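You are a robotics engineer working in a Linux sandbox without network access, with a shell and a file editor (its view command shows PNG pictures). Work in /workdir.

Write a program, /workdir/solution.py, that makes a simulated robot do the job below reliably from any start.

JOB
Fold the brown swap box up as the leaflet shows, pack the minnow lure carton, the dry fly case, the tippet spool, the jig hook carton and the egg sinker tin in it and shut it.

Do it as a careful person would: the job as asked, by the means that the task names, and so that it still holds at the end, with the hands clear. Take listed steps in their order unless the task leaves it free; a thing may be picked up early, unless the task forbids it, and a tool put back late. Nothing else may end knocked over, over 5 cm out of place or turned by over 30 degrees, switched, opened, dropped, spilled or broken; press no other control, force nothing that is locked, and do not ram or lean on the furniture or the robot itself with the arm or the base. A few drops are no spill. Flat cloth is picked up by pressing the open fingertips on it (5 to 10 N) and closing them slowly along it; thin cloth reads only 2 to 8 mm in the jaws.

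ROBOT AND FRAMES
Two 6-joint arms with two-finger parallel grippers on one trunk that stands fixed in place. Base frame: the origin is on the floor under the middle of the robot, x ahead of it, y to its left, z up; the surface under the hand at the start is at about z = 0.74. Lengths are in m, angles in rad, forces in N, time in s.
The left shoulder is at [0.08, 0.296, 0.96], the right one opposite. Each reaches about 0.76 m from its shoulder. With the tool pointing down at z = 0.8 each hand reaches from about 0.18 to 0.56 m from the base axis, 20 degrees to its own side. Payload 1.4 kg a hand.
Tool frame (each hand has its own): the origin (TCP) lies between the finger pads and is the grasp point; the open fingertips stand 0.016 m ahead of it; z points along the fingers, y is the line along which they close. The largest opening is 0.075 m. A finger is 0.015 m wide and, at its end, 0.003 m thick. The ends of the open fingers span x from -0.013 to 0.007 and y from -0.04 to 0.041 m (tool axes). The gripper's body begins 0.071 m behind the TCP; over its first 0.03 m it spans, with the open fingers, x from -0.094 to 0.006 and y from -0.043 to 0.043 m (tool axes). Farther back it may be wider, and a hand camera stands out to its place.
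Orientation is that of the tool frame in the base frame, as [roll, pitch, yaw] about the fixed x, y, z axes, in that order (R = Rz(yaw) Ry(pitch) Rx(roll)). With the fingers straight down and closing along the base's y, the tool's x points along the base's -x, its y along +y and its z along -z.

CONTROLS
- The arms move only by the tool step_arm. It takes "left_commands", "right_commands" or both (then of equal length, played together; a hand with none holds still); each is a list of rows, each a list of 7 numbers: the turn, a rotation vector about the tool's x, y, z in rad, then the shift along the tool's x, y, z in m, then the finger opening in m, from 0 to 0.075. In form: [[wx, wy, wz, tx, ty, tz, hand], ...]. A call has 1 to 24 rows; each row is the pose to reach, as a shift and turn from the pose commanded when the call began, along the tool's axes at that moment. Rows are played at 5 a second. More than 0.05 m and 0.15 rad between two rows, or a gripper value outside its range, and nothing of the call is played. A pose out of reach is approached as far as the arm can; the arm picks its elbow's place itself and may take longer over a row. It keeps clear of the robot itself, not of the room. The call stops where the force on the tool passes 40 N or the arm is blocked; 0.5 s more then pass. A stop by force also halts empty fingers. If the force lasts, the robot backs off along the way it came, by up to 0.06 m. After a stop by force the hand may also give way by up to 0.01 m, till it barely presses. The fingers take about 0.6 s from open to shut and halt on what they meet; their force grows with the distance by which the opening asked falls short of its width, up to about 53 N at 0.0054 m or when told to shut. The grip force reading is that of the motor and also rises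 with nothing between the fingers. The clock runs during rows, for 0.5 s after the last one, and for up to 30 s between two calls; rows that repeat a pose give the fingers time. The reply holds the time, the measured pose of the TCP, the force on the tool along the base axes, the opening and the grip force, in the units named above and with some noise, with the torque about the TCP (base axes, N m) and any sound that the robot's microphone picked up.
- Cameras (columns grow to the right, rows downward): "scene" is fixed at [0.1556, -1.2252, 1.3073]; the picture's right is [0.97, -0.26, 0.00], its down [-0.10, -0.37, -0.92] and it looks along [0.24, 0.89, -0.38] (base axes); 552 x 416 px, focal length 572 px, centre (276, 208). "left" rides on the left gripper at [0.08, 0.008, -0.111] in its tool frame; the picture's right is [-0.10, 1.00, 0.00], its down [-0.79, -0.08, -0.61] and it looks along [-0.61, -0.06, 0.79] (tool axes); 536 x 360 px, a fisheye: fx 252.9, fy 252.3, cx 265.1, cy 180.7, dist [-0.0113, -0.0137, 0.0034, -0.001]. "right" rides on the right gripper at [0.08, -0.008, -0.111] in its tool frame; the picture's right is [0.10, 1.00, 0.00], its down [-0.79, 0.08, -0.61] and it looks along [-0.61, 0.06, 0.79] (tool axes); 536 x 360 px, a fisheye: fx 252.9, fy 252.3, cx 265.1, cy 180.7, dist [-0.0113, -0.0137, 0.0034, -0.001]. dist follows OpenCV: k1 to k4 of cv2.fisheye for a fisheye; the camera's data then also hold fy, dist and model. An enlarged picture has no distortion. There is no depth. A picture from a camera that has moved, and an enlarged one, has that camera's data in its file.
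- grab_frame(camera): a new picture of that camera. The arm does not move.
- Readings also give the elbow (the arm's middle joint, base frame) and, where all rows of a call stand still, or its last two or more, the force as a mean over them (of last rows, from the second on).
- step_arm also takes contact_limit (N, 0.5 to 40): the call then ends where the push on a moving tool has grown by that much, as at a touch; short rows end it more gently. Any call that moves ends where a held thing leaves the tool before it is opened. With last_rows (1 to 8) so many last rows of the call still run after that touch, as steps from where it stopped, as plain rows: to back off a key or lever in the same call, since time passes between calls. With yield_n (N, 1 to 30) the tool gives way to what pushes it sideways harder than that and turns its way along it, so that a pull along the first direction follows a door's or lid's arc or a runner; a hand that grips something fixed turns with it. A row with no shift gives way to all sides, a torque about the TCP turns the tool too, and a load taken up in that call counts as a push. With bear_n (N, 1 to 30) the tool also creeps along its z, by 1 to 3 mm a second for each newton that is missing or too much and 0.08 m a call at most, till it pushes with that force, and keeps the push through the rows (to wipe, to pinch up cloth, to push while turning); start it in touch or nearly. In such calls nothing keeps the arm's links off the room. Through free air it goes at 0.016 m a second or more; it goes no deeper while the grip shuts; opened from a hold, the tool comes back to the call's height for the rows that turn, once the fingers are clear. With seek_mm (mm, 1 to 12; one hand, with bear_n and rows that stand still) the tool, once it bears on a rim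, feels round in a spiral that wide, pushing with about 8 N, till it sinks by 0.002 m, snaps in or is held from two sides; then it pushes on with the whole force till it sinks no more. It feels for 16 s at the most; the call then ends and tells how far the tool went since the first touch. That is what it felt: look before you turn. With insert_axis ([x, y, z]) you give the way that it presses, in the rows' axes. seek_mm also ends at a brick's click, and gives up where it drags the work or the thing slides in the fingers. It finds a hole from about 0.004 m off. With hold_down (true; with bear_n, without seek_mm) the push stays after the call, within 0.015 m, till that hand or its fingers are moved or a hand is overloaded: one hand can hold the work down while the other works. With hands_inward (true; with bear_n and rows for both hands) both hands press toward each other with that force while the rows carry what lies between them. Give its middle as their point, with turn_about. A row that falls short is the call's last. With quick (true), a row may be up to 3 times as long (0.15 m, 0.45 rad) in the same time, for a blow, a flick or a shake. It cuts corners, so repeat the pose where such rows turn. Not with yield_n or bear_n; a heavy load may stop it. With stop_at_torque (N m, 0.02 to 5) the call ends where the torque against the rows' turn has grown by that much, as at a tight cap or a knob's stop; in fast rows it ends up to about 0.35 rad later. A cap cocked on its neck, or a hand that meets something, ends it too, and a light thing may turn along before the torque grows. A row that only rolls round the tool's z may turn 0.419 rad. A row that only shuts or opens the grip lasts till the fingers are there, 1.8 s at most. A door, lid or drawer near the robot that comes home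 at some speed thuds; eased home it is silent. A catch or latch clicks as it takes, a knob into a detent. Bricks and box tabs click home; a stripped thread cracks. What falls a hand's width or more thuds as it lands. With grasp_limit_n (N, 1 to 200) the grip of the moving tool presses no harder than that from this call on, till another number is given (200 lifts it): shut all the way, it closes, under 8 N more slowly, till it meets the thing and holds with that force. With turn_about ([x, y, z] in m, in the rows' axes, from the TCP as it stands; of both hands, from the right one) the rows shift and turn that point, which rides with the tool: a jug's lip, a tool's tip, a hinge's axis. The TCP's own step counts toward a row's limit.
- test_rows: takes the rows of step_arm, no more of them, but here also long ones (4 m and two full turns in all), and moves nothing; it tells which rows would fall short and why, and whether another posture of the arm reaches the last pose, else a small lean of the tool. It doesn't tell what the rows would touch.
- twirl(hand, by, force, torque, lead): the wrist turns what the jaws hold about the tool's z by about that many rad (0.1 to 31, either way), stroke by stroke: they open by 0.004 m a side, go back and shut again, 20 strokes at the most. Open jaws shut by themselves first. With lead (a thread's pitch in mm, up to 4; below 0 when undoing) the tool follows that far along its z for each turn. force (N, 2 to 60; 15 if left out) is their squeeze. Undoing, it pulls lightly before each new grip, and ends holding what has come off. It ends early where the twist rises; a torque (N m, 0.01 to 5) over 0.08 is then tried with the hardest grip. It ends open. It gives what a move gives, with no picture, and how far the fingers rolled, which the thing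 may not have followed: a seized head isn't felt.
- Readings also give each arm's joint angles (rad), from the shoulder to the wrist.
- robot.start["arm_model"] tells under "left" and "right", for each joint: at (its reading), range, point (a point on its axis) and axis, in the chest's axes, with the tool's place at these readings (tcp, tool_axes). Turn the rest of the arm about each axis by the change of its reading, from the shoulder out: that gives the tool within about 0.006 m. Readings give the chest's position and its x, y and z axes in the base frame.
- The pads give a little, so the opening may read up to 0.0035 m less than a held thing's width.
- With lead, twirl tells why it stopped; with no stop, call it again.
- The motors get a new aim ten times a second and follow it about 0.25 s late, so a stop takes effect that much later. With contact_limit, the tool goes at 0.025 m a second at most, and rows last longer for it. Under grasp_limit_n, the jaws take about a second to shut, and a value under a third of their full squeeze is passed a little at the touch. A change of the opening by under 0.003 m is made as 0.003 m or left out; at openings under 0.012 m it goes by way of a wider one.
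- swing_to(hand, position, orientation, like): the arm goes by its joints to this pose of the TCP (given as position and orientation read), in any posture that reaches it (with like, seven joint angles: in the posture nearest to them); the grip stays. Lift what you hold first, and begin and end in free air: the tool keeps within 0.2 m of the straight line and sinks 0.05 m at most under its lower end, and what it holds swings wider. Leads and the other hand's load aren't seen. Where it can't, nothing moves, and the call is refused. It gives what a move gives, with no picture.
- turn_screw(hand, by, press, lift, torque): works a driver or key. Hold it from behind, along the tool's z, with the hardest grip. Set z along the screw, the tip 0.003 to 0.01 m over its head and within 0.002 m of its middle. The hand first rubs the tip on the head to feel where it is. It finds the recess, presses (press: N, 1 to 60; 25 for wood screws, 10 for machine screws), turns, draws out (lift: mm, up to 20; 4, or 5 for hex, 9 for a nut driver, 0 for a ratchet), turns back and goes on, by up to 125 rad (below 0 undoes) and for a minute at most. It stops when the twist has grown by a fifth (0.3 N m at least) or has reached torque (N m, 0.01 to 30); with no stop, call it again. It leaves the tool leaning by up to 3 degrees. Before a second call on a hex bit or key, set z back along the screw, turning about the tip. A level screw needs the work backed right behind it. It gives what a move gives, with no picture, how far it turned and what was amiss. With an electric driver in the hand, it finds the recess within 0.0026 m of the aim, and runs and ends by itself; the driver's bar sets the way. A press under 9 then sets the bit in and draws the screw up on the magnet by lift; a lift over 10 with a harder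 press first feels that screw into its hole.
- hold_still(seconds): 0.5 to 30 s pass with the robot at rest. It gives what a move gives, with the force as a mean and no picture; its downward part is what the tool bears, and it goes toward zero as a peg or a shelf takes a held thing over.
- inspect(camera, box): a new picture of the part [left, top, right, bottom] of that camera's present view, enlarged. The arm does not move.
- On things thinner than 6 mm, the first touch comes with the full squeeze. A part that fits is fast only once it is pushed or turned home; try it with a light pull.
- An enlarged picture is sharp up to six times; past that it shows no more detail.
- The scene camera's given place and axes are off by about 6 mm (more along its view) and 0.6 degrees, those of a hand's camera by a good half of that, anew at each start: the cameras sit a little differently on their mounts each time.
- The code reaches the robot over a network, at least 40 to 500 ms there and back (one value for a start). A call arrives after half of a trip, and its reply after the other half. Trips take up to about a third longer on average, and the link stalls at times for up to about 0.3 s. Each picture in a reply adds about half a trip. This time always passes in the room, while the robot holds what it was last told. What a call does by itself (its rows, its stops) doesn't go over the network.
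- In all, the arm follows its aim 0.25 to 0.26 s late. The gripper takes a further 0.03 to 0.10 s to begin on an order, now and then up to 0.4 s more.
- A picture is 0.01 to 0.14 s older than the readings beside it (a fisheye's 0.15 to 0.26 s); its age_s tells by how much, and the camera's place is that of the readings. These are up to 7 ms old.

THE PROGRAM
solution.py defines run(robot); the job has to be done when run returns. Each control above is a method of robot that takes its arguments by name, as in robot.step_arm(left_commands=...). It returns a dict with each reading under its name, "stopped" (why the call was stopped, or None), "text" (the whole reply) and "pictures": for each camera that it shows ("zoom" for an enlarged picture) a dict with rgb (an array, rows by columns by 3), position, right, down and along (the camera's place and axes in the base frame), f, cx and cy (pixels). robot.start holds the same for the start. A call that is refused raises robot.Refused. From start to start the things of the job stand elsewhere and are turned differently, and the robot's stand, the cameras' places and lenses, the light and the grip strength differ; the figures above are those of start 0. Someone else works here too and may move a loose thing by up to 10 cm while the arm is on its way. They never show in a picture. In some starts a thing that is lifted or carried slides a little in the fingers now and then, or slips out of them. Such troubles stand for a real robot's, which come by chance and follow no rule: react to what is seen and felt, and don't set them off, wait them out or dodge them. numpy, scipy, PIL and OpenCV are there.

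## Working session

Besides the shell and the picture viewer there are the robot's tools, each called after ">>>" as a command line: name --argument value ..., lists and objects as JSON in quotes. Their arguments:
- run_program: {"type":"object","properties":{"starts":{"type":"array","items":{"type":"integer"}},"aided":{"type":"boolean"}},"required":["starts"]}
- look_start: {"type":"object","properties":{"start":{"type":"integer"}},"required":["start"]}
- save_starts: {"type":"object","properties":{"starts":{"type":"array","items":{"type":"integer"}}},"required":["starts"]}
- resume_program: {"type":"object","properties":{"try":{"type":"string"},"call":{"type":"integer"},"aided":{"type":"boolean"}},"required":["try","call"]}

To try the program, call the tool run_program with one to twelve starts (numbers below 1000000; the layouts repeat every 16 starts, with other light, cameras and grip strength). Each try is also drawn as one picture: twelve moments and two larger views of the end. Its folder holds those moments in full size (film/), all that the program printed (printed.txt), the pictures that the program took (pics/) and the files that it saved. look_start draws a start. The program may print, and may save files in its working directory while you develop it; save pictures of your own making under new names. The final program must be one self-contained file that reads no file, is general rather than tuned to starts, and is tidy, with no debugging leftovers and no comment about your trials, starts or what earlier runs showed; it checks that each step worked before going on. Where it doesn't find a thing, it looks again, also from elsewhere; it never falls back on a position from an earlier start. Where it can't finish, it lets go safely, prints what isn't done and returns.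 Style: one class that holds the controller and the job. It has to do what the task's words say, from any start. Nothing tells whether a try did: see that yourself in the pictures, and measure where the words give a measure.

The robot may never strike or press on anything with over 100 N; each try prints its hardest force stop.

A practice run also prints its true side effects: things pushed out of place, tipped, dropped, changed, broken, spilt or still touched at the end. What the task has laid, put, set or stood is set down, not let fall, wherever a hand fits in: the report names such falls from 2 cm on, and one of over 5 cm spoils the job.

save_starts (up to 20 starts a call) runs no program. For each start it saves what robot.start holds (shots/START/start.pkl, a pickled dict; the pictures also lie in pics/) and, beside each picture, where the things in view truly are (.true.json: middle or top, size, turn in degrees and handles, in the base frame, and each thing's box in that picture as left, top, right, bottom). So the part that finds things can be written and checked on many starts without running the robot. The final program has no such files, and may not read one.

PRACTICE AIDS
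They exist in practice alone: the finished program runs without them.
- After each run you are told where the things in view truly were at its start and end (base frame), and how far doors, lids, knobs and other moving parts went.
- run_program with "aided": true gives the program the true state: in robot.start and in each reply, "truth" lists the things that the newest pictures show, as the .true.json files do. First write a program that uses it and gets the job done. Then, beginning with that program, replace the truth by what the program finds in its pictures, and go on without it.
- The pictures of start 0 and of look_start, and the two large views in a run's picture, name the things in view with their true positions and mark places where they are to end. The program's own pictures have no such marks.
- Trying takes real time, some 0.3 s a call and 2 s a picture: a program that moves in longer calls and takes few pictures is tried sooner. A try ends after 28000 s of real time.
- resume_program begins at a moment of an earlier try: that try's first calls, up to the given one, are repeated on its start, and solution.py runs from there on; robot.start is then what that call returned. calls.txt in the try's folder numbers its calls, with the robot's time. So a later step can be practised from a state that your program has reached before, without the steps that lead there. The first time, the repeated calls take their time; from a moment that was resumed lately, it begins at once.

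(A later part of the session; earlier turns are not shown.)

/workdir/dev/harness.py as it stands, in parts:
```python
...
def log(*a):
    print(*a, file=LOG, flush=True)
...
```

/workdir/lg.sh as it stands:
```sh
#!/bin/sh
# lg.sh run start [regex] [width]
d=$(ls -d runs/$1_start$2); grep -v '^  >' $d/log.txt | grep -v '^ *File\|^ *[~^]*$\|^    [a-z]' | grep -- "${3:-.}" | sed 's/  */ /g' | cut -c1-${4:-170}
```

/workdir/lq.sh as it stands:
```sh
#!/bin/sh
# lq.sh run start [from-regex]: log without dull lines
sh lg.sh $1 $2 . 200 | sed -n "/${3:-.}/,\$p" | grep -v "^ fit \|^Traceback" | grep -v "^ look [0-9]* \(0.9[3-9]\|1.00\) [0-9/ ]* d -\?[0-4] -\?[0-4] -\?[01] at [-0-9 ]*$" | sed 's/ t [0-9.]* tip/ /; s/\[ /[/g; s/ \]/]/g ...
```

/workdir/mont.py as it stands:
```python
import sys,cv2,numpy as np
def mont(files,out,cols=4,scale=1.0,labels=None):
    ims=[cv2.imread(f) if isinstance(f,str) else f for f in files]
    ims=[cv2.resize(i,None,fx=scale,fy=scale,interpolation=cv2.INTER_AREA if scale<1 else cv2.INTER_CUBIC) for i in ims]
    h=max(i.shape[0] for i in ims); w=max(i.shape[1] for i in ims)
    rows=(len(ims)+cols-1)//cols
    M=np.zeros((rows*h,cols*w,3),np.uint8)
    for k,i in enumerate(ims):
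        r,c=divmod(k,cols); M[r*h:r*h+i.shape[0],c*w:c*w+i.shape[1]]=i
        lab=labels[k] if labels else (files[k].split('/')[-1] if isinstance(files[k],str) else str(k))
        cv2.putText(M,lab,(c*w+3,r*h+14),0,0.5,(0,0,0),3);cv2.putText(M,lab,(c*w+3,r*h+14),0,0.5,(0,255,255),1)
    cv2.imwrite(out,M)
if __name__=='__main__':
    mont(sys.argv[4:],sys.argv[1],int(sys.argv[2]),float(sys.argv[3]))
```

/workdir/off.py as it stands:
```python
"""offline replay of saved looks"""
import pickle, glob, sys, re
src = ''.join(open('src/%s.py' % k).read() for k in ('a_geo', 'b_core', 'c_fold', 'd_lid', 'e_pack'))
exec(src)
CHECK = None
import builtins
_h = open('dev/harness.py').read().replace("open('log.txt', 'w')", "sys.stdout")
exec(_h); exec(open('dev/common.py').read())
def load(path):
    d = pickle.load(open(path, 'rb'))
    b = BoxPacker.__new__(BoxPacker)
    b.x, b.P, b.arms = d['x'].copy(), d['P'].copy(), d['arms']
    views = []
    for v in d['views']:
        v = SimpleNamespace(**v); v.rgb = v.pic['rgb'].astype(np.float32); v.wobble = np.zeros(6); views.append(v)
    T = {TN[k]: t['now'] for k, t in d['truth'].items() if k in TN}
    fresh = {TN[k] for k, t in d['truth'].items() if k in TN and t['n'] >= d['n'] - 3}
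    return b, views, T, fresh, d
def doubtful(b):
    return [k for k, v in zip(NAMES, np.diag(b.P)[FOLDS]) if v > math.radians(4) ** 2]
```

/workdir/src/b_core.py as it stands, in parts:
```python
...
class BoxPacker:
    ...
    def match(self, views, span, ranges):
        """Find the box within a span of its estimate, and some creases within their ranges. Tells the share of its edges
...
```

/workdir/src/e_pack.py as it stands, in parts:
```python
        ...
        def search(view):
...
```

```bash
cd /workdir && ls runs/063_start78 | grep -E '026[0-9]|027[0-9]'; sed -n 420,799p src/b_core.py
```

```text
m_0265_16.pkl
m_0269_16.pkl
m_0277_16.pkl
o_0265_right.jpg
o_0265_scene.jpg
o_0269_right.jpg
o_0269_scene.jpg
o_0277_right.jpg
o_0277_scene.jpg
        middle, size = project(pic, Q), vec(1, 0.75) * half * pic["f"] / Q[2]
        box = np.clip([middle - size, middle + size], 0, pic["rgb"].shape[1::-1]).astype(int).ravel().tolist()
        return self.view("scene", self.robot.inspect(camera="scene", box=box)["pictures"]["zoom"])

    def view(self, camera, pic):
        """A picture with all that is needed to place its camera."""
        view = SimpleNamespace(camera=camera, pic=pic, rgb=pic["rgb"].astype(np.float32), wobble=np.zeros(6))
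        view.hidden = np.zeros(pic["rgb"].shape[:2], np.uint8)
        balls = [self.balls(hand) for hand in HANDS if hand != camera] + [shoulder_balls(arm) for arm in self.arms.values()]
        view.balls, view.radii = (np.concatenate(part) for part in zip(*balls))
        if camera in HANDS:
            arm = self.arms[camera]
            view.q, view.gap, view.terms = arm.q, arm.gap, error_terms(arm, arm.q, self.slack(camera))
            p, R = self.mount(camera)
            for part in finger_parts(arm.gap):
                dense = (part[:, None, None] + (part[None, :, None] - part[:, None, None]) * vec(0, .33, .66)[:, None]).reshape(-1, 3)
                cv2.fillConvexPoly(view.hidden, cv2.convexHull(project(pic, (dense - p) @ R).astype(np.int32)), 1)
            margin = 9 if self.P[ARM[camera].mount, ARM[camera].mount][4, 4] < 0.001 ** 2 else 25
            view.hidden = cv2.dilate(view.hidden, np.ones((margin, margin), np.uint8))
            rows, columns = np.indices(view.hidden.shape)
            view.hidden[np.hypot(columns - pic["cx"], rows - pic["cy"]) > 250] = 1
        view.hidden[:3], view.hidden[-3:], view.hidden[:, :3], view.hidden[:, -3:] = 1, 1, 1, 1
        return view

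    def mount(self, hand):
        p, R = camera_mount(hand)
        error = self.x[ARM[hand].mount]
        return p + error[3:], rot(error[:3]) @ R

    def camera(self, view):
        """Place and axes of a picture's camera, and how its turn and shift depend on the state and the wobble."""
        J = np.zeros((6, STATES + 6))
        if view.camera == "scene":
            pic = view.pic
            J[:, SCENE] = np.eye(6)
            axes = squared(np.c_[pic["right"], pic["down"], pic["along"]])
            return vec(*pic["position"]) + self.x[SCENE][3:], rot(self.x[SCENE][:3]) @ axes, J
        part = ARM[view.camera]
        p, R, points, axes = forward(self.arms[view.camera], view.q + view.terms @ self.x[part.joints])
        offset, turn = self.mount(view.camera)
        eye = p + R @ offset
        J[:, part.joints] = np.r_[axes.T, np.cross(axes, eye - points).T] @ view.terms
        J[3:, part.foot] = np.eye(3)
        J[:, part.mount] = np.kron(np.eye(2), R)
        J[:, STATES:] = np.eye(6)
        return eye + self.x[part.foot] + view.wobble[3:], rot(view.wobble[:3]) @ R @ turn, J

    def unhidden(self, view, uv):
        height, width = view.hidden.shape
        return view.hidden[np.clip(uv[..., 1], 0, height - 1).astype(int), np.clip(uv[..., 0], 0, width - 1).astype(int)] == 0

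    def normals(self, pic, Q, tangent, outward):
        """Pixels of edge points, the edges' outward normals there, and the pixels gained along them per metre."""
        uv = project(pic, Q)
        slopes = np.stack([(project(pic, Q + 1e-5 * e) - uv) / 1e-5 for e in np.eye(3)], -1)
        along = unit(np.einsum("nij,nj->ni", slopes, tangent))
        n = np.c_[along[:, 1], -along[:, 0]]
        gain = np.einsum("ni,nij->nj", n, slopes)
        side = np.where((gain * outward).sum(1) < 0, -1.0, 1.0)[:, None]
        return uv, n * side, gain * side

    def steepest(self, image, uv, n, reach, blur):
        """Where an image falls most steeply along normals, and how steeply."""
        d = np.arange(-math.ceil(reach) - 3, math.ceil(reach) + 3.01, 0.5)
        fall = -2 * ndimage.gaussian_filter1d(sample(image, uv[:, None] + n[:, None] * d[:, None]), 2 * blur, axis=1, order=1)
        k = np.where(np.abs(d) <= reach + 0.25, fall, -1e9).argmax(1)
        a, b, c = (fall[np.arange(len(k)), k + i] for i in (-1, 0, 1))
        peak = (b >= a) & (b >= c)
        return d[k] + 0.25 * np.clip((a - c) / np.minimum(a - 2 * b + c, -1e-9), -1, 1), np.where(peak, b, 0)

    def fit(self, view, measure, schedule, place=None):
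        """Update the state from one picture; measure(view, reach) gives Jacobian, residuals and their spread.
        The search may begin with the box at another place."""
        prior = np.r_[self.x, np.zeros(6)]
        if place is not None:
            self.x[[0, 1, 5]] = place
        information = np.zeros((STATES + 6,) * 2)
        information[:STATES, :STATES] = np.linalg.inv(self.P)
        information[STATES:, STATES:] = np.diag(1 / vec(.002, .002, .002, .0005, .0005, .0005) ** 2)
        for reach in schedule:
            J, r, spread = measure(view, reach)
            state, step = np.r_[self.x, view.wobble], np.zeros(STATES + 6)
            for _ in range(6):
                w = 1 / (spread ** 2 + (r - J @ step) ** 2 * (spread / max(0.5, reach / 4)) ** 2)
                H = information + J.T @ (J * w[:, None])
                step = np.linalg.solve(H, J.T @ (w * r) + information @ (prior - state))
            self.x, view.wobble = (state + step)[:STATES], (state + step)[STATES:]
        self.P = np.linalg.inv(H)[:STATES, :STATES]
        return r - J @ step

    def finger_edges(self, view, reach):
        p, R = self.mount(view.camera)
        points, tangents, outward = finger_outline(view.gap)
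        uv, n, gain = self.normals(view.pic, (points - p) @ R, tangents @ R, outward @ R)
        offset, strength = self.steepest(-view.rgb[..., 0], uv, n, reach, max(0.75, reach / 8))
        J = np.zeros((len(uv), STATES + 6))
        gain = gain @ R.T
        J[:, ARM[view.camera].mount] = np.c_[np.cross(gain, points - p), -gain]
        good = strength > 12 / max(1, reach / 6)
        return J[good], offset[good], np.full(good.sum(), 1.0)

    def placed_panels(self):
        """Turn and shift of every panel from the flat blank to the base frame."""
        origin, turn = self.box_frame()
        frames = panel_frames(self.x[FOLDS]).values()
        return np.array([turn @ R for R, _ in frames]), np.array([origin + turn @ t for _, t in frames])

    def card_points(self):
        turns, shifts = self.placed_panels()
        return np.einsum("nij,nj->ni", turns[FACES.panel], FACES.point) + shifts[FACES.panel]

    def in_sight(self, view, eye, points):
        """Which points the arms and their platform don't hide."""
        way = points - eye
        crossings = (PLATFORM[:, None] - eye) / np.where(way == 0, 1e-9, way)
        enters, leaves = crossings.min(0).max(1), crossings.max(0).min(1)
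        far = np.linalg.norm(way, axis=1)
        along = (way / far[:, None]) @ (view.balls - eye).T
        aside = ((view.balls - eye) ** 2).sum(1) - along ** 2
        covered = (aside < (view.radii + 0.004) ** 2) & (along > 0) & (along < far[:, None] + view.radii)
        return ~covered.any(1) & ((enters > leaves) | (leaves < 0) | (enters > 1))

    def edge_profiles(self, view, reach, panels=None):
        """For the edges of the faces that a camera sees: how much each place across them looks like that edge."""
        eye, axes, twist = self.camera(view)
        turns, shifts = self.placed_panels()
        bend = self.x[FOLDS][RIM.crease]
        pick = (RIM.crease == 0) | (np.abs(bend) > 0.7)
        if panels is not None:
            pick &= panels[RIM.panel]
        panel, cut, bend = RIM.panel[pick], RIM.crease[pick] == 0, bend[pick]
        middle = np.einsum("nij,nj->ni", turns[panel], RIM.point[pick]) + shifts[panel]
        outward = np.einsum("nij,nj->ni", turns[panel], RIM.outward[pick])
        facing = (unit(eye - middle) * turns[panel, :, 2]).sum(1)
        normal = turns[panel, :, 2] * np.sign(facing)[:, None]
        mitre = -CARD / 2 * np.tan(bend / 2) * np.where(facing > 0, 1, -0.4)
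        points = middle + CARD / 2 * normal + mitre[:, None] * outward
        uv, n, gain = self.normals(view.pic, (points - eye) @ axes, np.cross(outward, normal) @ axes, outward @ axes)
        keep = (np.abs(facing) > np.where(cut, 0.04, 0.12)) & self.unhidden(view, uv) & self.in_sight(view, eye, points)
        keep[keep] = cast(turns, shifts, eye, (points - 0.002 * outward)[keep]).min(0) > 1 - 0.0015 / np.linalg.norm(points[keep] - eye, axis=1)
        panel, cut, points, outward, normal, uv, n, gain = (a[keep] for a in (panel, cut, points, outward, normal, uv, n, gain))
        gain = gain @ axes.T
        width = np.where(cut, -CARD * (gain * normal).sum(1), 0)
        behind = cast(turns, shifts, eye, points + 0.006 * outward - CARD * normal * (width > 0)[:, None]).min(0)
        on_table = cut & np.isinf(behind) & (points[:, 2] < self.x[2] + 0.007) & (normal[:, 2] > 0.9)
        margin = 4 + math.ceil(max(width.max(initial=0), 0))
        d = np.arange(-math.ceil(reach) - 4, math.ceil(reach) + margin + 0.01, 0.5)
        side = np.c_[n[:, 1], -n[:, 0]] * np.clip(0.002 * np.linalg.norm(gain, axis=1), 1, 4)[:, None]
        colour = sum(sample(view.rgb, (uv + k * side)[:, None] + n[:, None] * d[:, None]) for k in (-1, -.5, 0, .5, 1)) / 5 \
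            if len(uv) else np.zeros((0, len(d), 3))
        slope = 2 * ndimage.gaussian_filter1d(colour, 2 * max(0.65, reach / 8), axis=1, order=1)
        fall, steep = -slope[..., 0], np.linalg.norm(slope, axis=2) / 1.6
        inside = np.roll(colour, 4, 1)
        brown = np.clip(((inside[..., 0] - inside[..., 1:].max(2)) / (inside.sum(2) + 30) + 0.02) / 0.03, 0.1, 1)
        later = np.minimum(np.arange(len(d)) + np.round(2 * np.maximum(width, 0)).astype(int)[:, None], len(d) - 1)
        second = np.where(np.isinf(behind)[:, None], 0.4 * np.take_along_axis(steep, later, 1), -np.take_along_axis(fall, later, 1))
        score = brown * np.where(on_table[:, None], fall, np.where(width[:, None] > 1.2, fall + second, steep))
        J = np.c_[np.cross(gain, points - eye), -gain] @ twist
        J[:, BOX] = np.c_[gain, np.cross(points - self.x[:3], gain)]
        pivots = np.einsum("pij,pj->pi", turns, [p.pivot for p in PANELS.values()]) + shifts
        hinges = np.einsum("pij,pj->pi", turns, [p.axis for p in PANELS.values()])
        J[:, FOLDS] = ANCESTRY[panel] * np.einsum("npi,ni->np", np.cross(hinges, points[:, None] - pivots), gain)
        spread = np.where(on_table, 0.8, np.hypot(1.2, 0.0012 * np.linalg.norm(gain, axis=1)) * np.where(cut, 1, 1.5))
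        use = ~(cut & (np.abs(behind - 1) < 0.04) & (normal[:, 2] > 0.9) & (points[:, 2] < self.x[2] + 0.007))
        return SimpleNamespace(d=d, score=np.where(np.abs(d) <= reach + 0.75, score, 0)[use], J=J[use], spread=spread[use],
                               uv=uv[use], n=n[use], points=points[use], outline=np.isinf(behind)[use])

    def box_edges(self, view, reach, panels):
        edges = view.edges = self.edge_profiles(view, reach, panels)
        k = np.where(np.abs(edges.d) <= reach + 0.25, edges.score, -1e9).argmax(1)
        a, b, c = (edges.score[np.arange(len(k)), k + i] for i in (-1, 0, 1))
        offset = edges.d[k] + 0.25 * np.clip((a - c) / np.minimum(a - 2 * b + c, -1e-9), -1, 1)
        view.good = good = (b >= a) & (b >= c) & (b > 5 / max(1, reach / 6))
        return edges.J[good], offset[good], edges.spread[good]

    def top_view(self, view, xs, ys, z):
        """A picture laid onto a level plane, and which of it is seen."""
        eye, axes, _ = self.camera(view)
        grid = np.stack([*np.meshgrid(xs, ys, indexing="ij"), np.full((len(xs), len(ys)), z)], -1)
        uv = project(view.pic, (grid - eye) @ axes)
        return sample(view.rgb, uv), self.unhidden(view, uv)

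    def find_blank(self, views):
        """Rough place of the flat blank: where its shape best covers card colour and leaves other colours around."""
        cell = 0.005
        xs, ys = np.arange(-0.1, 1.1, cell), np.arange(-1.0, 0.8, cell)
        evidence = np.zeros((len(xs), len(ys)), np.float32)
        for view in views:
            top, seen = self.top_view(view, xs, ys, TABLE + CARD)
            red, green, blue = np.moveaxis(top, 2, 0)
            warm = np.clip((red - blue) / (top.sum(2) + 30), -0.1, 0.1) + 2 * np.clip((red - green) / (top.sum(2) + 30), -0.1, 0)
            warm += 0.05 * np.log(red + 20)
            evidence += seen * np.clip((warm - np.median(warm[seen])) / 0.08, -1.5, 1)
        best = (-np.inf,)
        for yaw in range(-30, 31, 3):
            shape = np.zeros((141, 141), np.uint8)
            for panel in PANELS.values():
                cv2.fillPoly(shape, [np.round((panel.outline @ rz(yaw)[:2, :2].T)[:, ::-1] / cell + 70).astype(np.int32)], 1)
            rim = cv2.dilate(shape, np.ones((9, 9), np.uint8)) - shape
            inside = shape - 0.7 * cv2.erode(shape, np.ones((11, 11), np.uint8))
            score = cv2.matchTemplate(evidence, (inside / inside.sum() - rim / rim.sum()).astype(np.float32), cv2.TM_CCORR)
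            i, j = np.unravel_index(score.argmax(), score.shape)
            best = max(best, (score[i, j], xs[i + 70], ys[j + 70], yaw))
        self.x[[0, 1, 5]] = best[1], best[2], math.radians(best[3])
        return best[0]

    def likely_places(self, views, span, panels=None):
        """Places of the box, up to a span from the estimate, at which its outline best parts card colour from others."""
        shifts, turns = np.arange(-span, span + 0.001, 0.004), np.arange(-250 * min(span, 0.12), 250 * min(span, 0.12) + 1, 2)
        grid = np.stack([*np.meshgrid(shifts, shifts, indexing="ij"), np.zeros((len(shifts),) * 2)], -1).reshape(-1, 1, 3)
        score, origin = np.zeros((len(turns), len(grid))), self.x[:3]
        for view in views:
            edges, (eye, axes, _) = self.edge_profiles(view, 1, panels), self.camera(view)
            points, n = edges.points[edges.outline][::2], edges.n[edges.outline][::2]
            if len(points) > 5:
                width = 0.003 * view.pic["f"] / np.linalg.norm(points - eye, axis=1)[:, None]
                smooth = cv2.GaussianBlur(view.rgb, (0, 0), 0.5 * width.mean())
                warmth = smooth @ np.float32([1.5, -1, -0.5]) / (smooth.sum(2) + 30)
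                for k, turn in enumerate(turns):
                    uv = project(view.pic, ((points - origin) @ rz(turn).T + origin - eye + grid) @ axes)
                    contrast = sample(warmth, uv - width * n) - sample(warmth, uv + width * n)
                    score[k] += (np.clip(contrast / 0.12, -1, 1) * self.unhidden(view, uv)).sum(1)
        score = (score - 100 * np.linalg.norm(grid[:, 0], axis=1) - 0.2 * np.abs(turns)[:, None]).reshape(len(turns), len(shifts), -1)
        peaks = np.argwhere(score == ndimage.maximum_filter(score, 5))
        peaks = sorted(peaks, key=lambda peak: -score[tuple(peak)])[:3]
        return [self.x[[0, 1, 5]] + (shifts[i], shifts[j], math.radians(turns[k])) for k, i, j in peaks]

    def likely_angles(self, views, ranges):
        """Angles of some creases, within their ranges, at which the box's edges agree best with the pictures."""
        k, step = [FOLDS.start + NAMES.index(name) for name in ranges], 0.04 * len(ranges)
        grid = np.stack(np.meshgrid(*[np.arange(math.radians(low), math.radians(high) + step / 2, step)
                                      for low, _, high in ranges.values()], indexing="ij"), -1)
        score = np.zeros(grid.shape[:-1])
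        for cell in np.ndindex(score.shape):
            self.x[k] = grid[cell]
            for view in views:
                edges = self.edge_profiles(view, 5 * len(k))
                play = np.minimum(1.5 + np.abs(edges.J[:, k]).max(1) * step / 2, 5 * len(k))
                peaks = edges.score * (edges.score == ndimage.maximum_filter1d(edges.score, 9))
                strength = np.where(np.abs(edges.d) <= play[:, None], peaks, 0).max(1, initial=0)
                score[cell] += (np.clip(strength * len(k) / 10 - 0.2, 0, 1) - 0.35 - 0.02 * play).sum()
        peaks = sorted(map(tuple, np.argwhere(score == ndimage.maximum_filter(score, 3))), key=lambda cell: -score[cell])
        return [np.degrees(grid[cell]) for cell in peaks[:2 * len(k) + 1]]

    def fit_box(self, view, least=0.5, place=None, panels=None, coarse=True):
        """Fit the box in a picture; keep the result only if enough of its edges agree. Tells how many did, of how many."""
        x, P = self.x.copy(), self.P.copy()
        J = self.edge_profiles(view, 1, panels).J[:, :STATES]
        if len(J) < 30:
            return vec(0, 0)
        doubt = np.sqrt(np.einsum("ni,ij,nj->n", J, P, J)).mean() if place is None else 2
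        residuals = self.fit(view, lambda view, reach: self.box_edges(view, reach, panels),
                             [r for r in (24, 14, 8) if coarse and r < 4 * doubt + 5] + [4, 2.5, 2.5], place)
        count = vec((np.abs(residuals) < view.edges.spread[view.good]).sum(), len(view.good))
        if count[0] < least * count[1]:
            self.x, self.P = x, P
        return count

    def match(self, views, span, ranges):
        """Find the box within a span of its estimate, and some creases within their ranges. Tells the share of its edges
        that agree, and by how many edges these angles beat quite different ones."""
        def attempt(place, angles, panels=None):
            self.x, self.P, count = x.copy(), P.copy(), vec(0, 0)
            self.x[[0, 1, 5]] = place
            for name, angle in zip(ranges, angles):
                self.expect(name, angle, 2)
            for view in views:
                view.wobble = np.zeros(6)
                self.loosen(0.002, 1)
                count += self.fit_box(view, 0.5 if panels is None else 0.3, panels=panels, coarse=coarse)
            angles = vec(*map(self.angle, ranges))
            return SimpleNamespace(x=self.x, P=self.P, angles=angles, share=count[0] / max(count[1], 60),
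                                   score=count[0] - 0.5 * count[1] - min(4, np.abs(angles - usual).sum() / 4))

        x, P, usual, tries = self.x.copy(), self.P.copy(), [angle for _, angle, _ in ranges.values()], []
        sure = ~ANCESTRY[:, [NAMES.index(name) for name in ranges]].any(1)
        likeliest, *others = self.likely_places(views, span, sure)
        for place, coarse in [(likeliest, True), (x[[0, 1, 5]], False)] + [(place, True) for place in others]:
            options = [usual]
            if ranges:
                place = attempt(place, usual, sure).x[[0, 1, 5]]
                options += self.likely_angles(views, ranges)
            tries += [attempt(place, angles) for angles in options]
            best = max(tries, key=lambda one: one.score)
            if best.share > 0.8:
                break
        self.x, self.P = (best.x, best.P) if best.share > AGREEING else (x, P)
        return best.share, best.score - max((one.score for one in tries if np.abs(one.angles - best.angles).sum() > 10), default=-np.inf)

    def doubts(self):
        """The ranges of the creases that a mishap may have changed: the back wall's and the lid's once the tray is locked,
        till then those that were last looked for, unless they have been folded beyond them since."""
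        ranges = dict(back=(0, 0, 91), lid=(0, 0, 95)) if self.clicked else self.last_ranges
        return {name: (low, self.angle(name), high) for name, (low, _, high) in ranges.items() if low - 6 < self.angle(name) < high + 3}

    def look(self, *hands, **ranges):
        """Bring the estimate up to date from the scene camera and some hands' cameras; for one or two creases that have
        changed, give the least, the usual and the greatest angle. Where that isn't clear, search wider, then from elsewhere."""
        self.loosen(0.004, 2)
        self.last_ranges = ranges or self.last_ranges
        for name, (_, usual, _) in ranges.items():
            self.expect(name, usual, 2)
        for attempt in range(3):
            views = [self.zoom(self.world((0, -0.05, 0.04)), 0.26 + 0.05 * attempt)] + [self.shoot(hand) for hand in hands]
            share, lead = self.match(views, 0.016, ranges)
            if share <= AGREEING:
                self.loosen(0.02, 8)
                share, lead = self.match(views, 0.11, ranges)
            if share > AGREEING and (lead > 6 or attempt or not hands):
                return
            spot = self.crease(min(ranges)).point if share > AGREEING else self.world((0, 0.06 * attempt - 0.03, 0))
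            ranges = ranges if share > AGREEING else self.doubts()
            for hand in hands:
                self.oversee(hand, spot, 0.12)
        raise Failed("the box is not to be made out")

    def oversee(self, hand, point, least, turn=0, tilt=0, sway=0):
        """Go to the nearest pose in free air, from some distance on, in which a hand's camera has a point between
        the open fingers. Tells whether there is one."""
        room, (x, y, _) = self.surroundings(hand), point - self.arms[hand].points[0]
        for distance in least + np.arange(0, 0.13, 0.02):
            steep = max(tilt, np.clip((math.hypot(x, y) + 0.5 * distance - 0.48) / 0.0045, 0, 50))
            R = rz(math.degrees(math.atan2(y, x))) @ ry(-steep) @ rx(sway) @ rz(turn) @ DOWN
            q, reach = self.solve(hand, point - distance * R[:, 2], R)
            if reach > 0.03 and room(q, OPEN) > 0.03:
                try:
                    self.swing(hand, pose(point - distance * R[:, 2], R, OPEN))
                    return True
                except Failed:
                    pass
        return False

    def survey(self, hand):
        """After a mishap, find the box and its doubtful creases again from above."""
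        self.relax(3, *(name for name in NAMES[1:] if self.angle(name) > 3))
        self.oversee(hand, self.world((0, -0.03, 0.03)), 0.15)
        self.look(hand, **self.doubts())

    def calibrate(self, hand):
        """Learn an arm's errors from pictures of the blank in several postures."""
        def agrees(place=None):
            agree, count = self.fit_box(view, 0.7, place)
            return agree >= max(30, 0.7 * count)

        if hand in self.calibrated:
            return
        self.withdraw(OTHER[hand])
        mount, agreed, side = ARM[hand].mount, 0, np.sign(PARK[hand][1])
        for x, y, distance, turn, tilt, sway in (
                (-.02, 0, .13, 0, 0, 0), (-.02, -.02, .08, 60, 20, 25), (0, .03, .08, 95, 10, -25), (.06, .03, .13, 0, 40, 0),
                (0, .01, .06, -50, 20, -30), (-.03, .05, .1, -90, 0, 20), (-.03, .03, .04, 0, 10, 0), (.02, .07, .07, -60, 0, 0),
                (.02, .07, .07, 60, 0, 0), (.04, .05, .1, 20, 0, -20), (.04, .05, .1, -20, 0, 20)):
            if agreed < 7 and self.oversee(hand, self.world((x, side * y, 0)), distance, turn, tilt, sway):
                view = self.shoot(hand)
                self.fit(view, self.finger_edges, [14, 8, 4, 2, 2] if self.P[mount, mount][4, 4] > 0.001 ** 2 else [2, 2])
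                if agrees():
                    agreed += 1
                else:
                    self.look()
                    agreed += any(map(agrees, [None] + self.likely_places([view], 0.04)))
        if agreed < 3:
            raise Failed("the %s hand's camera does not make out the blank" % hand)
        self.calibrated.add(hand)

    def find(self):
        """Find the flat blank, first in the pictures at hand, then from above."""
        views = [self.view(camera, self.robot.start["pictures"][camera]) for camera in ("scene", "right")]
        x, P = self.x.copy(), self.P.copy()
        for spot in ((0.42, -0.2), (0.42, -0.35), (0.42, -0.05)):
            for rough in (views, views[:1], views[1:]):
                self.x, self.P = x.copy(), P.copy()
                self.find_blank(rough)
                self.home = self.x[:3].copy()
                counts = sum(self.fit_box(view, 0.7) for view in views[::-1])
                if counts[0] > 0.8 * max(counts[1], 150):
                    self.home = self.x[:3].copy()
                    return
            self.move("right", pose(vec(*spot, 0.95), lean(0, 20), OPEN))
            views = [self.view("scene", self.robot.grab_frame(camera="scene")["pictures"]["scene"]), self.shoot("right")]
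        raise Failed("the blank is not in sight")
```

```bash
cd /workdir && python3 mont.py v/a.jpg 2 1.4 runs/063_start78/o_0265_right.jpg runs/063_start78/o_0265_scene.jpg runs/063_start78/o_0269_right.jpg runs/063_start78/o_0404_right.jpg; cat t44.py
```

```text
from off import *
import time
for run in sys.argv[1:]:
  for d0 in sorted(glob.glob('runs/' + run)):
    L = {}
    for l in open(d0 + '/log.txt'):
        m = re.match(r'\s+look (\d+) ([\d.]+) .*at (-?\d+) (-?\d+) (-?\d+)', l)
        if m: L[int(m[1]), 110 if 'span' in l else 16] = (float(m[2]), vec(*map(float, m.groups()[2:])))
    for (n, sp), (share, at) in L.items():
        if share > 0.8 or n > 1040: continue
        b, views, T, fresh, d = load('%s/m_%04d_%d.pkl' % (d0, n, sp)); b.home = d['home']
        s, lead = b.match(views, d['span'], d['ranges'])
        new = vec(*b.x[:2] * 1e3, np.degrees(b.x[5]))
        if abs(s - share) > 0.02 or np.abs(new - at).max() > 2.5:
            t = d['truth']['brown swap box']
            print(d0[5:], n, sp, 'old %.2f' % share, at, 'new %.2f' % s, new.round(), 'true', (vec(*t['centre'][:2]) * 1e3).round(), t['yaw'], {k: (round(b.angle(k)), round(T[k])) for k in d['ranges']}, flush=True)
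```

View /workdir/v/a.jpg

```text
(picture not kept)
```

```bash
cd /workdir && cat t19.py off.py; grep -n "RIM\b" src/a_geo.py; sed -n '/^def rim_points/,/^RIM/p' src/a_geo.py | head -50; nproc; ls runs | grep -E '^0(5[5-9]|6)' | tr '\n' ' '
```

```text
from off import *
import time
from multiprocessing import Pool
def one(f):
    b, views, T, fresh, d = load(f)
    D = doubtful(b)
    R = {}
    if not D or len(D) > 4: return
    k = D[0]
    if k.startswith('side'): R = {k: (0, 20, 35) if b.angle(k) < 40 else (10, 85, 92)}
    elif 'ear' in k and b.angle(k) > 60: R = {k: (-20, 85, 93)}
    elif k == 'front' and len(D) == 1: R = {k: (0, 44, 60)}
    elif k == 'front': R = dict(front=(10, 55, 92), inner=(-50, 65, 130))
    elif k == 'back': R = dict(back=(0, 45, 60), lid=(-5, 13, 40))
    else: return
    for n in T:
        if n not in R and (n in D or abs(b.angle(n) - T[n]) > 5): b.expect(n, -6 if 'ear' in n and T[n] < 10 else T[n], 4 if n in D else 1)
    if 'inner' in R: b.expect('top', 52, 1); T['inner'] += T['top'] - 52
    t = time.time(); r = b.match(views, .016, R)
    bad = [k for k in R if abs(b.angle(k) - T[k]) > 3]
    if bad or r[1] < 10 or r[0] < .8 or len(R) > 1: return ' '.join([f[5:-7].replace('start',''), '%.2f %.0f' % r, '%.1fs' % (time.time() - t)] + ['%s %.0f/%.0f' % (k, b.angle(k), T[k]) for k in R])
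    return ''
cv2.setNumThreads(1)
with Pool(2) as p: out = [o for o in p.map(one, sorted(glob.glob('runs/05[12]*/m_*_16.pkl'))) if o is not None]
print('\n'.join(filter(None, out))); print(len(out))
"""offline replay of saved looks"""
import pickle, glob, sys, re
src = ''.join(open('src/%s.py' % k).read() for k in ('a_geo', 'b_core', 'c_fold', 'd_lid', 'e_pack'))
exec(src)
CHECK = None
import builtins
_h = open('dev/harness.py').read().replace("open('log.txt', 'w')", "sys.stdout")
exec(_h); exec(open('dev/common.py').read())
def load(path):
    d = pickle.load(open(path, 'rb'))
    b = BoxPacker.__new__(BoxPacker)
    b.x, b.P, b.arms = d['x'].copy(), d['P'].copy(), d['arms']
    views = []
    for v in d['views']:
        v = SimpleNamespace(**v); v.rgb = v.pic['rgb'].astype(np.float32); v.wobble = np.zeros(6); views.append(v)
    T = {TN[k]: t['now'] for k, t in d['truth'].items() if k in TN}
    fresh = {TN[k] for k, t in d['truth'].items() if k in TN and t['n'] >= d['n'] - 3}
    return b, views, T, fresh, d
def doubtful(b):
    return [k for k, v in zip(NAMES, np.diag(b.P)[FOLDS]) if v > math.radians(4) ** 2]
204:    panel = np.r_[PANEL_MAP[rows, columns], RIM.panel[::2]]
205:    point = np.r_[np.c_[rows / 2000 - 0.2, columns / 2000 - 0.35, np.full(len(rows), CARD / 2)], RIM.point[::2]]
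209:RIM, PANEL_MAP, ANCESTRY = rim_samples(), panel_map(), ancestry()
2
055_start0 055_start1 055_start14 055_start2 055_start23 055_start8 056_start1 056_start10 056_start11 056_start12 056_start13 056_start3 056_start4 056_start5 056_start6 056_start9 057_start17 057_start18 057_start21 057_start24 057_start25 057_start26 057_start30 057_start39 057_start47 057_start9 058_start24 058_start32 058_start35 058_start36 058_start38 058_start41 058_start42 058_start43 058_start44 058_start45 058_start46 058_start55 059_start43 060_start43 061_start43 062_start48 062_start49 062_start50 062_start51 062_start52 062_start53 062_start54 062_start56 062_start57 062_start58 062_start61 062_start62 063_start54 063_start57 063_start59 063_start60 063_start63 063_start65 063_start66 063_start69 063_start70 063_start71 063_start73 063_start78 
```

```bash
cd /workdir && sh lq.sh 063 73 | cut -c1-170 | sed -n '1,/== fold_ears/p' | head -90
```

```text
===== find
MARK find 1 1.1 real 1 cpu 0
===== fold_sides
 spot 49 l minnow 0.77 [10. -6.] -3 [114. 304.]
 spot 49 l dry fl 0.16 [-14. -68.] -4 [11. 292.]
 spot 49 l tippet 0.36 [287. -285.] 0 [159. 133.]
 spot 49 l jig ho 0.88 [8. -6.] -2 [22. 263.]
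 spot 49 l egg si 0.10 [115. 49.] 0 [-27. 298.]
 spot 52 l minnow 0.68 [9. -6.] 0 [113. 301.]
 spot 52 l dry fl 0.59 [9. -5.] -2 [33. 352.]
 spot 52 l tippet 0.44 [332. -373.] 0 [205. 41.]
 spot 52 l egg si 0.95 [6. -3.] 0 [-135. 241.]
 spot 55 l tippet 0.36 [300. -339.] 0 [172. 78.]
 spot 55 l egg si 0.10 [-10. -19.] 0 [-151. 227.]
 spot 56 s tippet 0.44 [9. 5.] 0 [-125. 420.]
 spot 56 s egg si 1.02 [7. -10.] 0 [-134. 239.]
 spot 59 l tippet 1.00 [7. -4.] 0 [-125. 408.]
 spot 59 l egg si 0.85 [7. -5.] 0 [-133. 241.]
# 75 pinch right  [100.5 -56.1 4.] miss [-7.5 -0.9 -5.5] [-0.2 1.3 0.4] F [-0.4 -0.3 21.3] gap 0.0431 grip 0.2
 look 0081 0.99 lead inf d 3 1 0 at 355 -246 -1 sideF 1/0
# 95 pinch right  [105.8 -55.7 4.4] miss [-2.2 -0.7 -4.7] [-0.2 0.3 0.2] F [3.9 -0.6 22.3] gap 0.0536 grip 0.2
 look 0101 0.99 lead 66 d 2 -0 0 at 357 -247 -1 sideF 5/5
# 114 STOP stopped in row 16 (right hand): the force on the tool passed its limit at 40 N (the readin
 remark sync left True
 remark sync right True
# 116 pinch right  [114.9 -54.1 14.3] miss [0. 0. 0.] [0. 0. 0.] F [-0.3 0. 0.7] gap 0.0558 grip 0.0
 look 0122 0.99 lead 55 d -1 0 -0 at 356 -247 -1 sideF 11/11
# 136 pinch right  [105.6 -57.8 5.8] miss [0.3 -2.7 -5.4] [-1.1 -0.7 -0.1] F [4.1 -0.4 10.8] gap 0.0412 grip 0.1
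 look 0142 0.99 lead 74 d -10 0 -1 at 346 -247 -2 sideF 13/14
# 155 pinch right  [108.1 -57.7 5.] miss [2.6 -2.7 -5.2] [-1. -1.1 -0.1] F [5.6 0.4 15.4] gap 0.0394 grip 5.6
 look 0161 0.99 lead 19 d -10 -1 -1 at 336 -248 -2 sideF 15/15
# 175 pinch right  [107.3 -58.7 4.8] miss [1.7 -3.7 -4.9] [-1.1 -0.8 0.1] F [2.3 1.1 16.5] gap 0.0415 grip 5.5
 look 0181 0.99 lead 16 d -9 0 -1 at 327 -247 -3 sideF 15/14
# 192 pinch right  [107.3 -57.3 5.5] miss [1.7 -2.3 -4.3] [-0.9 -1. -0.1] F [2.1 0.6 17.4] gap 0.0397 grip 5.3
 look 0198 0.99 lead 22 d -10 -0 -1 at 317 -247 -3 sideF 15/15
# 207 pinch right  [108.1 -58.5 5.2] miss [2.5 -3.6 -4.4] [-1.2 -1.1 0.] F [2.2 1.1 14.7] gap 0.0394 grip 4.0
 look 0213 0.99 lead 57 d -9 0 -1 at 308 -247 -4 sideF 15/15
 remark TROUBLE a side does not come off the table
 look 0218 0.99 lead 46 d 1 -0 -0 at 309 -247 -4 sideF 14/15
 remark fit right -0.007
 remark fit right -0.007
 look 0236 0.99 269/271 121/121 d -3 -1 -2 at 365 -245 -4 
 spot 238 l minnow 0.73 [6. -8.] -0 [86. 302.]
 spot 238 l dry fl 0.88 [9. -8.] 0 [6. 349.]
 spot 238 l tippet 0.83 [2. 3.] 0 [-161. 405.]
 spot 238 l jig ho 0.87 [6. -10.] -1 [-2. 256.]
 spot 238 l egg si 0.84 [5. -3.] 0 [-157. 232.]
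 spot 241 l minnow 0.76 [8. -6.] -0 [85. 305.]
 spot 241 l dry fl 0.77 [9. -6.] 1 [4. 351.]
 spot 241 l tippet 0.33 [333. -408.] 0 [195. 17.]
 spot 241 l jig ho -0.68 [6. -7.] 4 [-5. 259.]
 spot 241 l egg si 1.05 [6. -2.] 0 [-159. 233.]
 spot 244 l tippet 0.96 [4. -1.] 0 [-161. 400.]
 spot 244 l jig ho -0.79 [8. -8.] 4 [-2. 257.]
 spot 244 l egg si -0.79 [8. -2.] 0 [-155. 232.]
 spot 245 s jig ho 0.98 [6. -10.] -0 [-6. 259.]
 spot 245 s egg si 1.03 [7. -10.] 0 [-158. 228.]
 spot 248 l jig ho 0.90 [8. -10.] -0 [-2. 260.]
 spot 248 l egg si 0.86 [6. -5.] 0 [-158. 233.]
# 260 pinch right  [103.8 -57.4 5.8] miss [-1.8 -2.3 -4.1] [-0.4 -0.1 0.1] F [4.1 2.2 20.6] gap 0.0512 grip 4.5
# 261 STOP stopped (right hand): the force on the tool passed its limit at 40 N (the readings are fro
# 261 TEXT ['stopped (right hand): the force on the tool passed its limit at 40 N (the readings are from after the stop); the commanded pose is now the measured one']
 remark sync left True
 remark sync right True
 look 0269 0.99 lead inf d -9 -0 -1 at 357 -245 -5 sideF 18/16
# 306 overfold right  [70.8 -55.6 20.8] miss [-5. -0.2 -4.9] [-0. 0.7 0.2] F [9. -1. 6.9] gap 0.0 grip 45.0
 look 0310 0.98 lead inf d -1 0 -0 at 356 -245 -5 sideF 85/87
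 look 0330 0.99 328/333 161/161 d -3 -0 -3 at 394 -244 -5 
# 341 pinch right  [-110.2 -53.8 8.8] miss [-2.3 1.4 -0.6] [0.2 1.1 0.4] F [-3.4 0.8 26.4] gap 0.0632 grip 14.7
 look 0347 0.98 lead 57 d -2 1 0 at 392 -244 -5 sideN 11/12
# 358 pinch right  [-108.1 -52.7 10.2] miss [-2.8 2.6 -0.7] [0.7 1.1 0.4] F [-4.2 1. 23.8] gap 0.0561 grip 8.0
 look 0364 0.98 lead 57 d 9 -2 0 at 401 -246 -5 sideN 19/18
# 402 overfold right  [-78.1 -55.8 22.] miss [-2.6 -0.6 -3.7] [-0.5 0.6 -0.2] F [-8.6 0.1 9.3] gap 0.0 grip 45.3
 look 0406 0.93 lead 6 d 4 -0 1 at 405 -247 -4 sideN 80/83
MARK fold_sides 407 760.7 real 1245 cpu 22
===== fold_ears
```

```bash
cd /workdir && cat > t48.py <<'EOF'
import glob, re, sys
rows = []
for d in sorted(glob.glob('runs/05[5-8]_*') + glob.glob('runs/06[2-9]_*')):
    L = open(d + '/log.txt').read().split('\n')
    out = []
    for i, l in enumerate(L):
        m = re.match(r'# (\d+) pinch right.*F \[(.*?)\] gap (\S+) grip (\S+)', l)
        if m:
            for k in L[i+1:i+12]:
                n = re.search(r'look .* d (\S+) \S+ \S+ at (\S+) (\S+) \S+ (side.) (\S+)/(\S+)', k)
                if n:
                    out.append('%s x%d d%s F%.0f g%.0f ->%s' % (n[4][-1], int(n[2]) - int(n[1]), n[1], float(m[2].split()[2]), float(m[4]), n[6])); break
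    print(d[5:], int(d.split('start')[1]) % 16, ' | '.join(o for o in out if o[0] == sys.argv[1]))
EOF
python3 t48.py F | sort -k2,2n | cut -c1-230
```

```text
055_start0 0 F x399 d-4 F22 g10 ->8 | F x396 d-8 F17 g6 ->17 | F x389 d-5 F21 g7 ->19
058_start32 0 F x399 d-5 F23 g14 ->10 | F x394 d-9 F19 g7 ->17
062_start48 0 F x397 d-2 F24 g16 ->11 | F x394 d2 F23 g10 ->24
055_start1 1 F x395 d-1 F17 g10 ->8 | F x393 d-13 F18 g8 ->16
056_start1 1 F x396 d-1 F19 g11 ->8 | F x393 d1 F20 g9 ->22
057_start17 1 F x396 d1 F21 g10 ->7 | F x397 d-14 F19 g5 ->12 | F x385 d-10 F20 g5 ->17
062_start49 1 F x395 d0 F22 g14 ->10 | F x395 d-12 F20 g4 ->15
063_start65 1 F x387 d2 F22 g0 ->2 | F x388 d-6 F23 g12 ->8 | F x383 d-12 F17 g6 ->12 | F x371 d-10 F16 g6 ->16
055_start2 2 F x350 d1 F25 g13 ->10 | F x352 d-7 F20 g7 ->18
057_start18 2 F x363 d-4 F23 g16 ->10 | F x361 d0 F24 g8 ->22
062_start50 2 F x350 d2 F23 g15 ->10 | F x352 d-1 F23 g8 ->23
063_start66 2 F x348 d-2 F25 g15 ->9 | F x346 d-3 F19 g7 ->18
056_start3 3 F x404 d0 F23 g14 ->10 | F x404 d1 F22 g9 ->23
058_start35 3 F x401 d3 F24 g12 ->12 | F x404 d-9 F20 g6 ->16
062_start51 3 F x401 d0 F23 g14 ->11 | F x401 d-9 F21 g6 ->16
056_start4 4 F x403 d1 F24 g14 ->11 | F x404 d-9 F22 g7 ->18
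058_start36 4 F x404 d1 F22 g14 ->11 | F x405 d1 F22 g8 ->23
062_start52 4 F x403 d1 F24 g16 ->11 | F x405 d0 F22 g10 ->22
056_start5 5 F x400 d-1 F21 g14 ->10 | F x400 d-12 F21 g8 ->20
057_start21 5 F x415 d-3 F20 g10 ->9 | F x413 d0 F18 g9 ->23 | F x397 d-1 F19 g9 ->20
062_start53 5 F x412 d-1 F20 g8 ->6 | F x411 d-13 F18 g7 ->12 | F x396 d-9 F18 g8 ->17
063_start69 5 F x397 d-1 F21 g14 ->11 | F x395 d-13 F21 g7 ->17
056_start6 6 F x398 d1 F23 g0 ->0 | F x400 d2 F22 g0 ->5 | F x402 d-12 F17 g4 ->16 | F x391 d-4 F20 g6 ->18
058_start38 6 F x409 d-0 F24 g15 ->11 | F x410 d-10 F20 g9 ->23
062_start54 6 F x407 d0 F22 g14 ->12 | F x407 d1 F21 g9 ->23
063_start54 6 F x408 d-4 F21 g14 ->10 | F x404 d-11 F20 g6 ->18
063_start70 6 F x407 d-1 F22 g14 ->11 | F x407 d1 F22 g10 ->23
055_start23 7 F x350 d1 F24 g14 ->11 | F x350 d-7 F18 g7 ->17
057_start39 7 F x351 d-1 F22 g15 ->11 | F x351 d-8 F21 g7 ->17
058_start55 7 F x351 d1 F23 g14 ->11 | F x351 d2 F23 g9 ->23
063_start71 7 F x351 d0 F25 g14 ->11 | F x351 d-7 F23 g8 ->18
055_start8 8 F x393 d-0 F21 g0 ->6 | F x392 d-12 F16 g4 ->15
057_start24 8 F x398 d1 F22 g15 ->12 | F x399 d-9 F17 g6 ->18
058_start24 8 F x394 d1 F-0 g0 ->8 | F x396 d-13 F20 g5 ->12 | F x383 d-11 F21 g9 ->18
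062_start56 8 F x390 d-1 F22 g14 ->10 | F x389 d-11 F21 g9 ->17
056_start9 9 F x353 d0 F24 g13 ->12 | F x354 d0 F23 g9 ->22
057_start25 9 F x353 d-0 F21 g14 ->11 | F x354 d-12 F20 g6 ->16
057_start9 9 F x353 d1 F24 g13 ->12 | F x354 d-11 F22 g6 ->17
058_start41 9 F x353 d1 F23 g12 ->10 | F x354 d-12 F20 g7 ->14 | F x342 d-8 F19 g8 ->18
062_start57 9 F x352 d1 F23 g14 ->11 | F x353 d-11 F21 g4 ->16
063_start57 9 F x353 d1 F21 g13 ->11 | F x355 d2 F23 g10 ->23
063_start73 9 F x352 d3 F21 g0 ->0 | F x355 d2 F22 g0 ->5 | F x357 d-1 F1 g0 ->11 | F x356 d-10 F11 g0 ->14 | F x346 d-10 F15 g6 ->15 | F x336 d-9 F16 g6 ->14 | F x327 d-10 F17 g5 ->15 | F x317 d-9 F15 g4 ->15 | F x366 d-9 F21 g4 
056_start10 10 F x350 d0 F21 g12 ->11 | F x350 d2 F21 g9 ->22
057_start26 10 F x347 d0 F21 g10 ->11 | F x348 d-11 F17 g5 ->16
058_start42 10 F x349 d1 F22 g13 ->10 | F x351 d-11 F17 g5 ->16
062_start58 10 F x350 d-0 F21 g14 ->11 | F x350 d-13 F12 g1 ->16 | F x337 d-10 F19 g7 ->17
056_start11 11 F x395 d1 F24 g14 ->10 | F x396 d-4 F22 g8 ->18
058_start43 11 F x394 d2 F26 g0 ->0 | F x397 d0 F24 g8 ->6 | F x396 d-6 F19 g6 ->16
063_start59 11 F x395 d2 F25 g11 ->12 | F x396 d-3 F14 g3 ->19
056_start12 12 F x400 d0 F24 g12 ->11 | F x399 d1 F20 g9 ->21
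058_start44 12 F x393 d0 F21 g15 ->11 | F x393 d1 F24 g10 ->24
063_start60 12 F x396 d1 F22 g13 ->11 | F x396 d2 F23 g9 ->24
056_start13 13 F x408 d2 F23 g11 ->10 | F x410 d-11 F23 g5 ->17
058_start45 13 F x405 d1 F23 g15 ->10 | F x406 d-5 F22 g5 ->17
062_start61 13 F x405 d0 F22 g13 ->12 | F x404 d-10 F22 g6 ->16
055_start14 14 F x378 d2 F25 g16 ->11 | F x380 d1 F24 g10 ->24
057_start30 14 F x380 d2 F24 g0 ->5 | F x383 d-7 F19 g6 ->18
058_start46 14 F x372 d2 F24 g15 ->11 | F x374 d2 F24 g11 ->23
062_start62 14 F x380 d-1 F24 g14 ->10 | F x377 d2 F24 g9 ->23
063_start78 14 F x375 d1 F25 g14 ->11 | F x375 d2 F23 g10 ->24
057_start47 15 F x395 d-1 F21 g16 ->8 | F x394 d-11 F22 g9 ->16
063_start63 15 F x395 d1 F23 g0 ->2 | F x396 d1 F22 g0 ->4 | F x397 d-2 F23 g0 ->5 | F x395 d-1 F19 g0 ->12 | F x393 d-6 F20 g6 ->17
```

```bash
cd /workdir && cat rc.py | head -30; for s in 69 70 71 60; do grep -n "pinch right" runs/063_start$s/log.txt | cut -c1-150; done
```

```text
import sys, pickle, glob, numpy as np
import importlib.util
run, st, a, b_ = sys.argv[1], sys.argv[2], int(sys.argv[3]), int(sys.argv[4])
hand = sys.argv[5] if len(sys.argv) > 5 else 'right'
d = glob.glob('runs/%s_start%s' % (run, st))[0]
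ns = {}
exec(open('src/a_geo.py').read() + ''.join(open(f).read() for f in sorted(glob.glob('src/[b-z]_*.py'))), ns)
globals().update(ns)
np.set_printoptions(suppress=True, linewidth=200)
ms = sorted(glob.glob(d + '/m_*.pkl'))
ms = [m for m in ms if int(m.split('/')[-1].split('_')[1]) > a] or ms[-1:]
m = pickle.load(open((ms or [d + '/ck_find.pkl'])[0], 'rb'))
b = BoxPacker.__new__(BoxPacker); b.x = m['x']; b.arms = m['arms']
for r in pickle.load(open(d + '/recs.pkl', 'rb')):
    if r[0] == hand and len(r) > 5 and a <= r[5] <= b_:
        arm = b.arms[hand]; arm.q_sent, arm.q, arm.gap = r[1], r[2], r[6]
        p, R = b.tool(hand); ps, Rs = b.tool(hand, r[1])
        print(r[5], 'tip', ((p - [0, 0, TABLE]) * 1e3).round(1), 'cmd-', ((ps - p) * 1e3).round(0), 'z', R[:, 2].round(2), 'yz %.1f' % np.degrees(np.arcsin(R[2, 1])), 'dq', ((r[1] - r[2]) * 1e3).round(0), 'F', r[3], 'ff', r[7][:3].round(1), 'gap', r[6])
if len(sys.argv) > 6:
  for r in pickle.load(open(d + '/recs.pkl', 'rb')):
    if r[0] == hand and len(r) > 5 and a <= r[5] <= b_:
        for q in (r[2], r[1]):
            balls, radii = arm_balls(b.arms[hand], q, r[6])
            dp = np.linalg.norm(balls - np.clip(balls, *PLATFORM), axis=1) - radii
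            b.arms[hand].q = q; sb, sr = shoulder_balls(b.arms[hand]); da = ((np.linalg.norm(balls[:, None] - sb, axis=2) - sr).min(1) - radii)[:29]
            print(r[5], 'plat', dp.argmin(), (dp.min() * 1e3).round(), balls[dp.argmin()].round(3), 'axis', da.argmin(), (da.min() * 1e3).round(), balls[da.argmin()].round(3), 'q', q.round(2), forward(b.arms[hand], q)[2][2].round(2))
14:# 37 pinch right t 52.6 tip [-110.9  -57.2    5.6] miss [-2.3 -2.1 -3.9] [-0.7  0.7  0.5] F [-4.1  0.7 24.8] gap 0.0593 grip 14.0
17:# 57 pinch right t 83.2 tip [-108.3  -57.7    7.1] miss [-2.9 -2.7 -4.1] [-0.8  1.   0.3] F [-2.1  0.4 24.2] gap 0.0574 grip 9.6
50:# 143 pinch right t 201.2 tip [102.3 -57.4   1.7] miss [-5.2 -2.4 -7.5] [-0.7  0.8  0.7] F [ 6.2  0.2 20.6] gap 0.0636 grip 13.8
53:# 163 pinch right t 231.3 tip [ 99.1 -56.3   3.6] miss [-5.8 -1.3 -7.4] [-0.4  0.7  0.7] F [ 6.4 -0.6 21.4] gap 0.0605 grip 7.0
14:# 39 pinch right t 59.0 tip [-111.5  -56.7    6. ] miss [-3.6 -1.6 -3.5] [-0.4  0.6  0.2] F [-2.8 -1.7 25.6] gap 0.0608 grip 15.8
17:# 58 pinch right t 90.0 tip [-107.1  -57.4    8.3] miss [-1.8 -2.3 -3.1] [-0.6  0.5  0.3] F [-1.9 -0.4 25. ] gap 0.0601 grip 9.3
43:# 123 pinch right t 193.6 tip [105.7 -57.    3.4] miss [-2.  -1.9 -6. ] [-0.   0.6 -0.2] F [ 4.  -0.8 22.5] gap 0.0612 grip 14.0
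46:# 143 pinch right t 226.0 tip [101.9 -57.2   4.8] miss [-3.2 -2.1 -6.3] [-0.1  0.5 -0.2] F [ 4.4 -1.7 21.7] gap 0.0601 grip 9.9
36:# 75 pinch right t 123.2 tip [105.9 -58.4   5.6] miss [-2.  -3.6 -3.8] [-1.5 -0.1  0.1] F [ 5.1 -0.7 24.8] gap 0.0601 grip 13.9
39:# 90 pinch right t 150.5 tip [103.4 -57.    7.3] miss [-1.9 -2.2 -3.8] [-1.1  0.2  0. ] F [ 4.1  2.1 23.3] gap 0.0572 grip 8.3
69:# 167 pinch right t 280.0 tip [-110.2  -57.3    8.3] miss [-2.4 -2.5 -1.1] [-0.6  0.5 -0.1] F [-5.3 -3.1 23.7] gap 0.0628 grip 14.6
72:# 184 pinch right t 309.2 tip [-106.4  -55.8   10.3] miss [-1.2 -1.  -0.5] [ 0.   0.6 -0.6] F [-4.1 -0.3 25.3] gap 0.061 grip 10.4
14:# 38 pinch right t 63.6 tip [-111.2  -58.4    5.8] miss [-3.3 -3.5 -3.7] [-0.7  0.6 -0.3] F [-3.2 -0.9 26.6] gap 0.0614 grip 12.2
17:# 55 pinch right t 96.4 tip [-106.9  -56.5    7.6] miss [-1.6 -1.6 -3.5] [-0.4  0.5  0.2] F [-0.9  0.  26.8] gap 0.0594 grip 8.8
53:# 144 pinch right t 248.4 tip [105.8 -57.7   4.2] miss [-1.9 -2.8 -5.2] [-1.3  0.3  0.1] F [ 2.8  0.6 22.4] gap 0.0611 grip 12.8
56:# 164 pinch right t 285.1 tip [102.5 -55.6   5.9] miss [-2.6 -0.8 -5.3] [-1.2  0.4  0.6] F [ 3.1  0.4 22.7] gap 0.0608 grip 8.9
```

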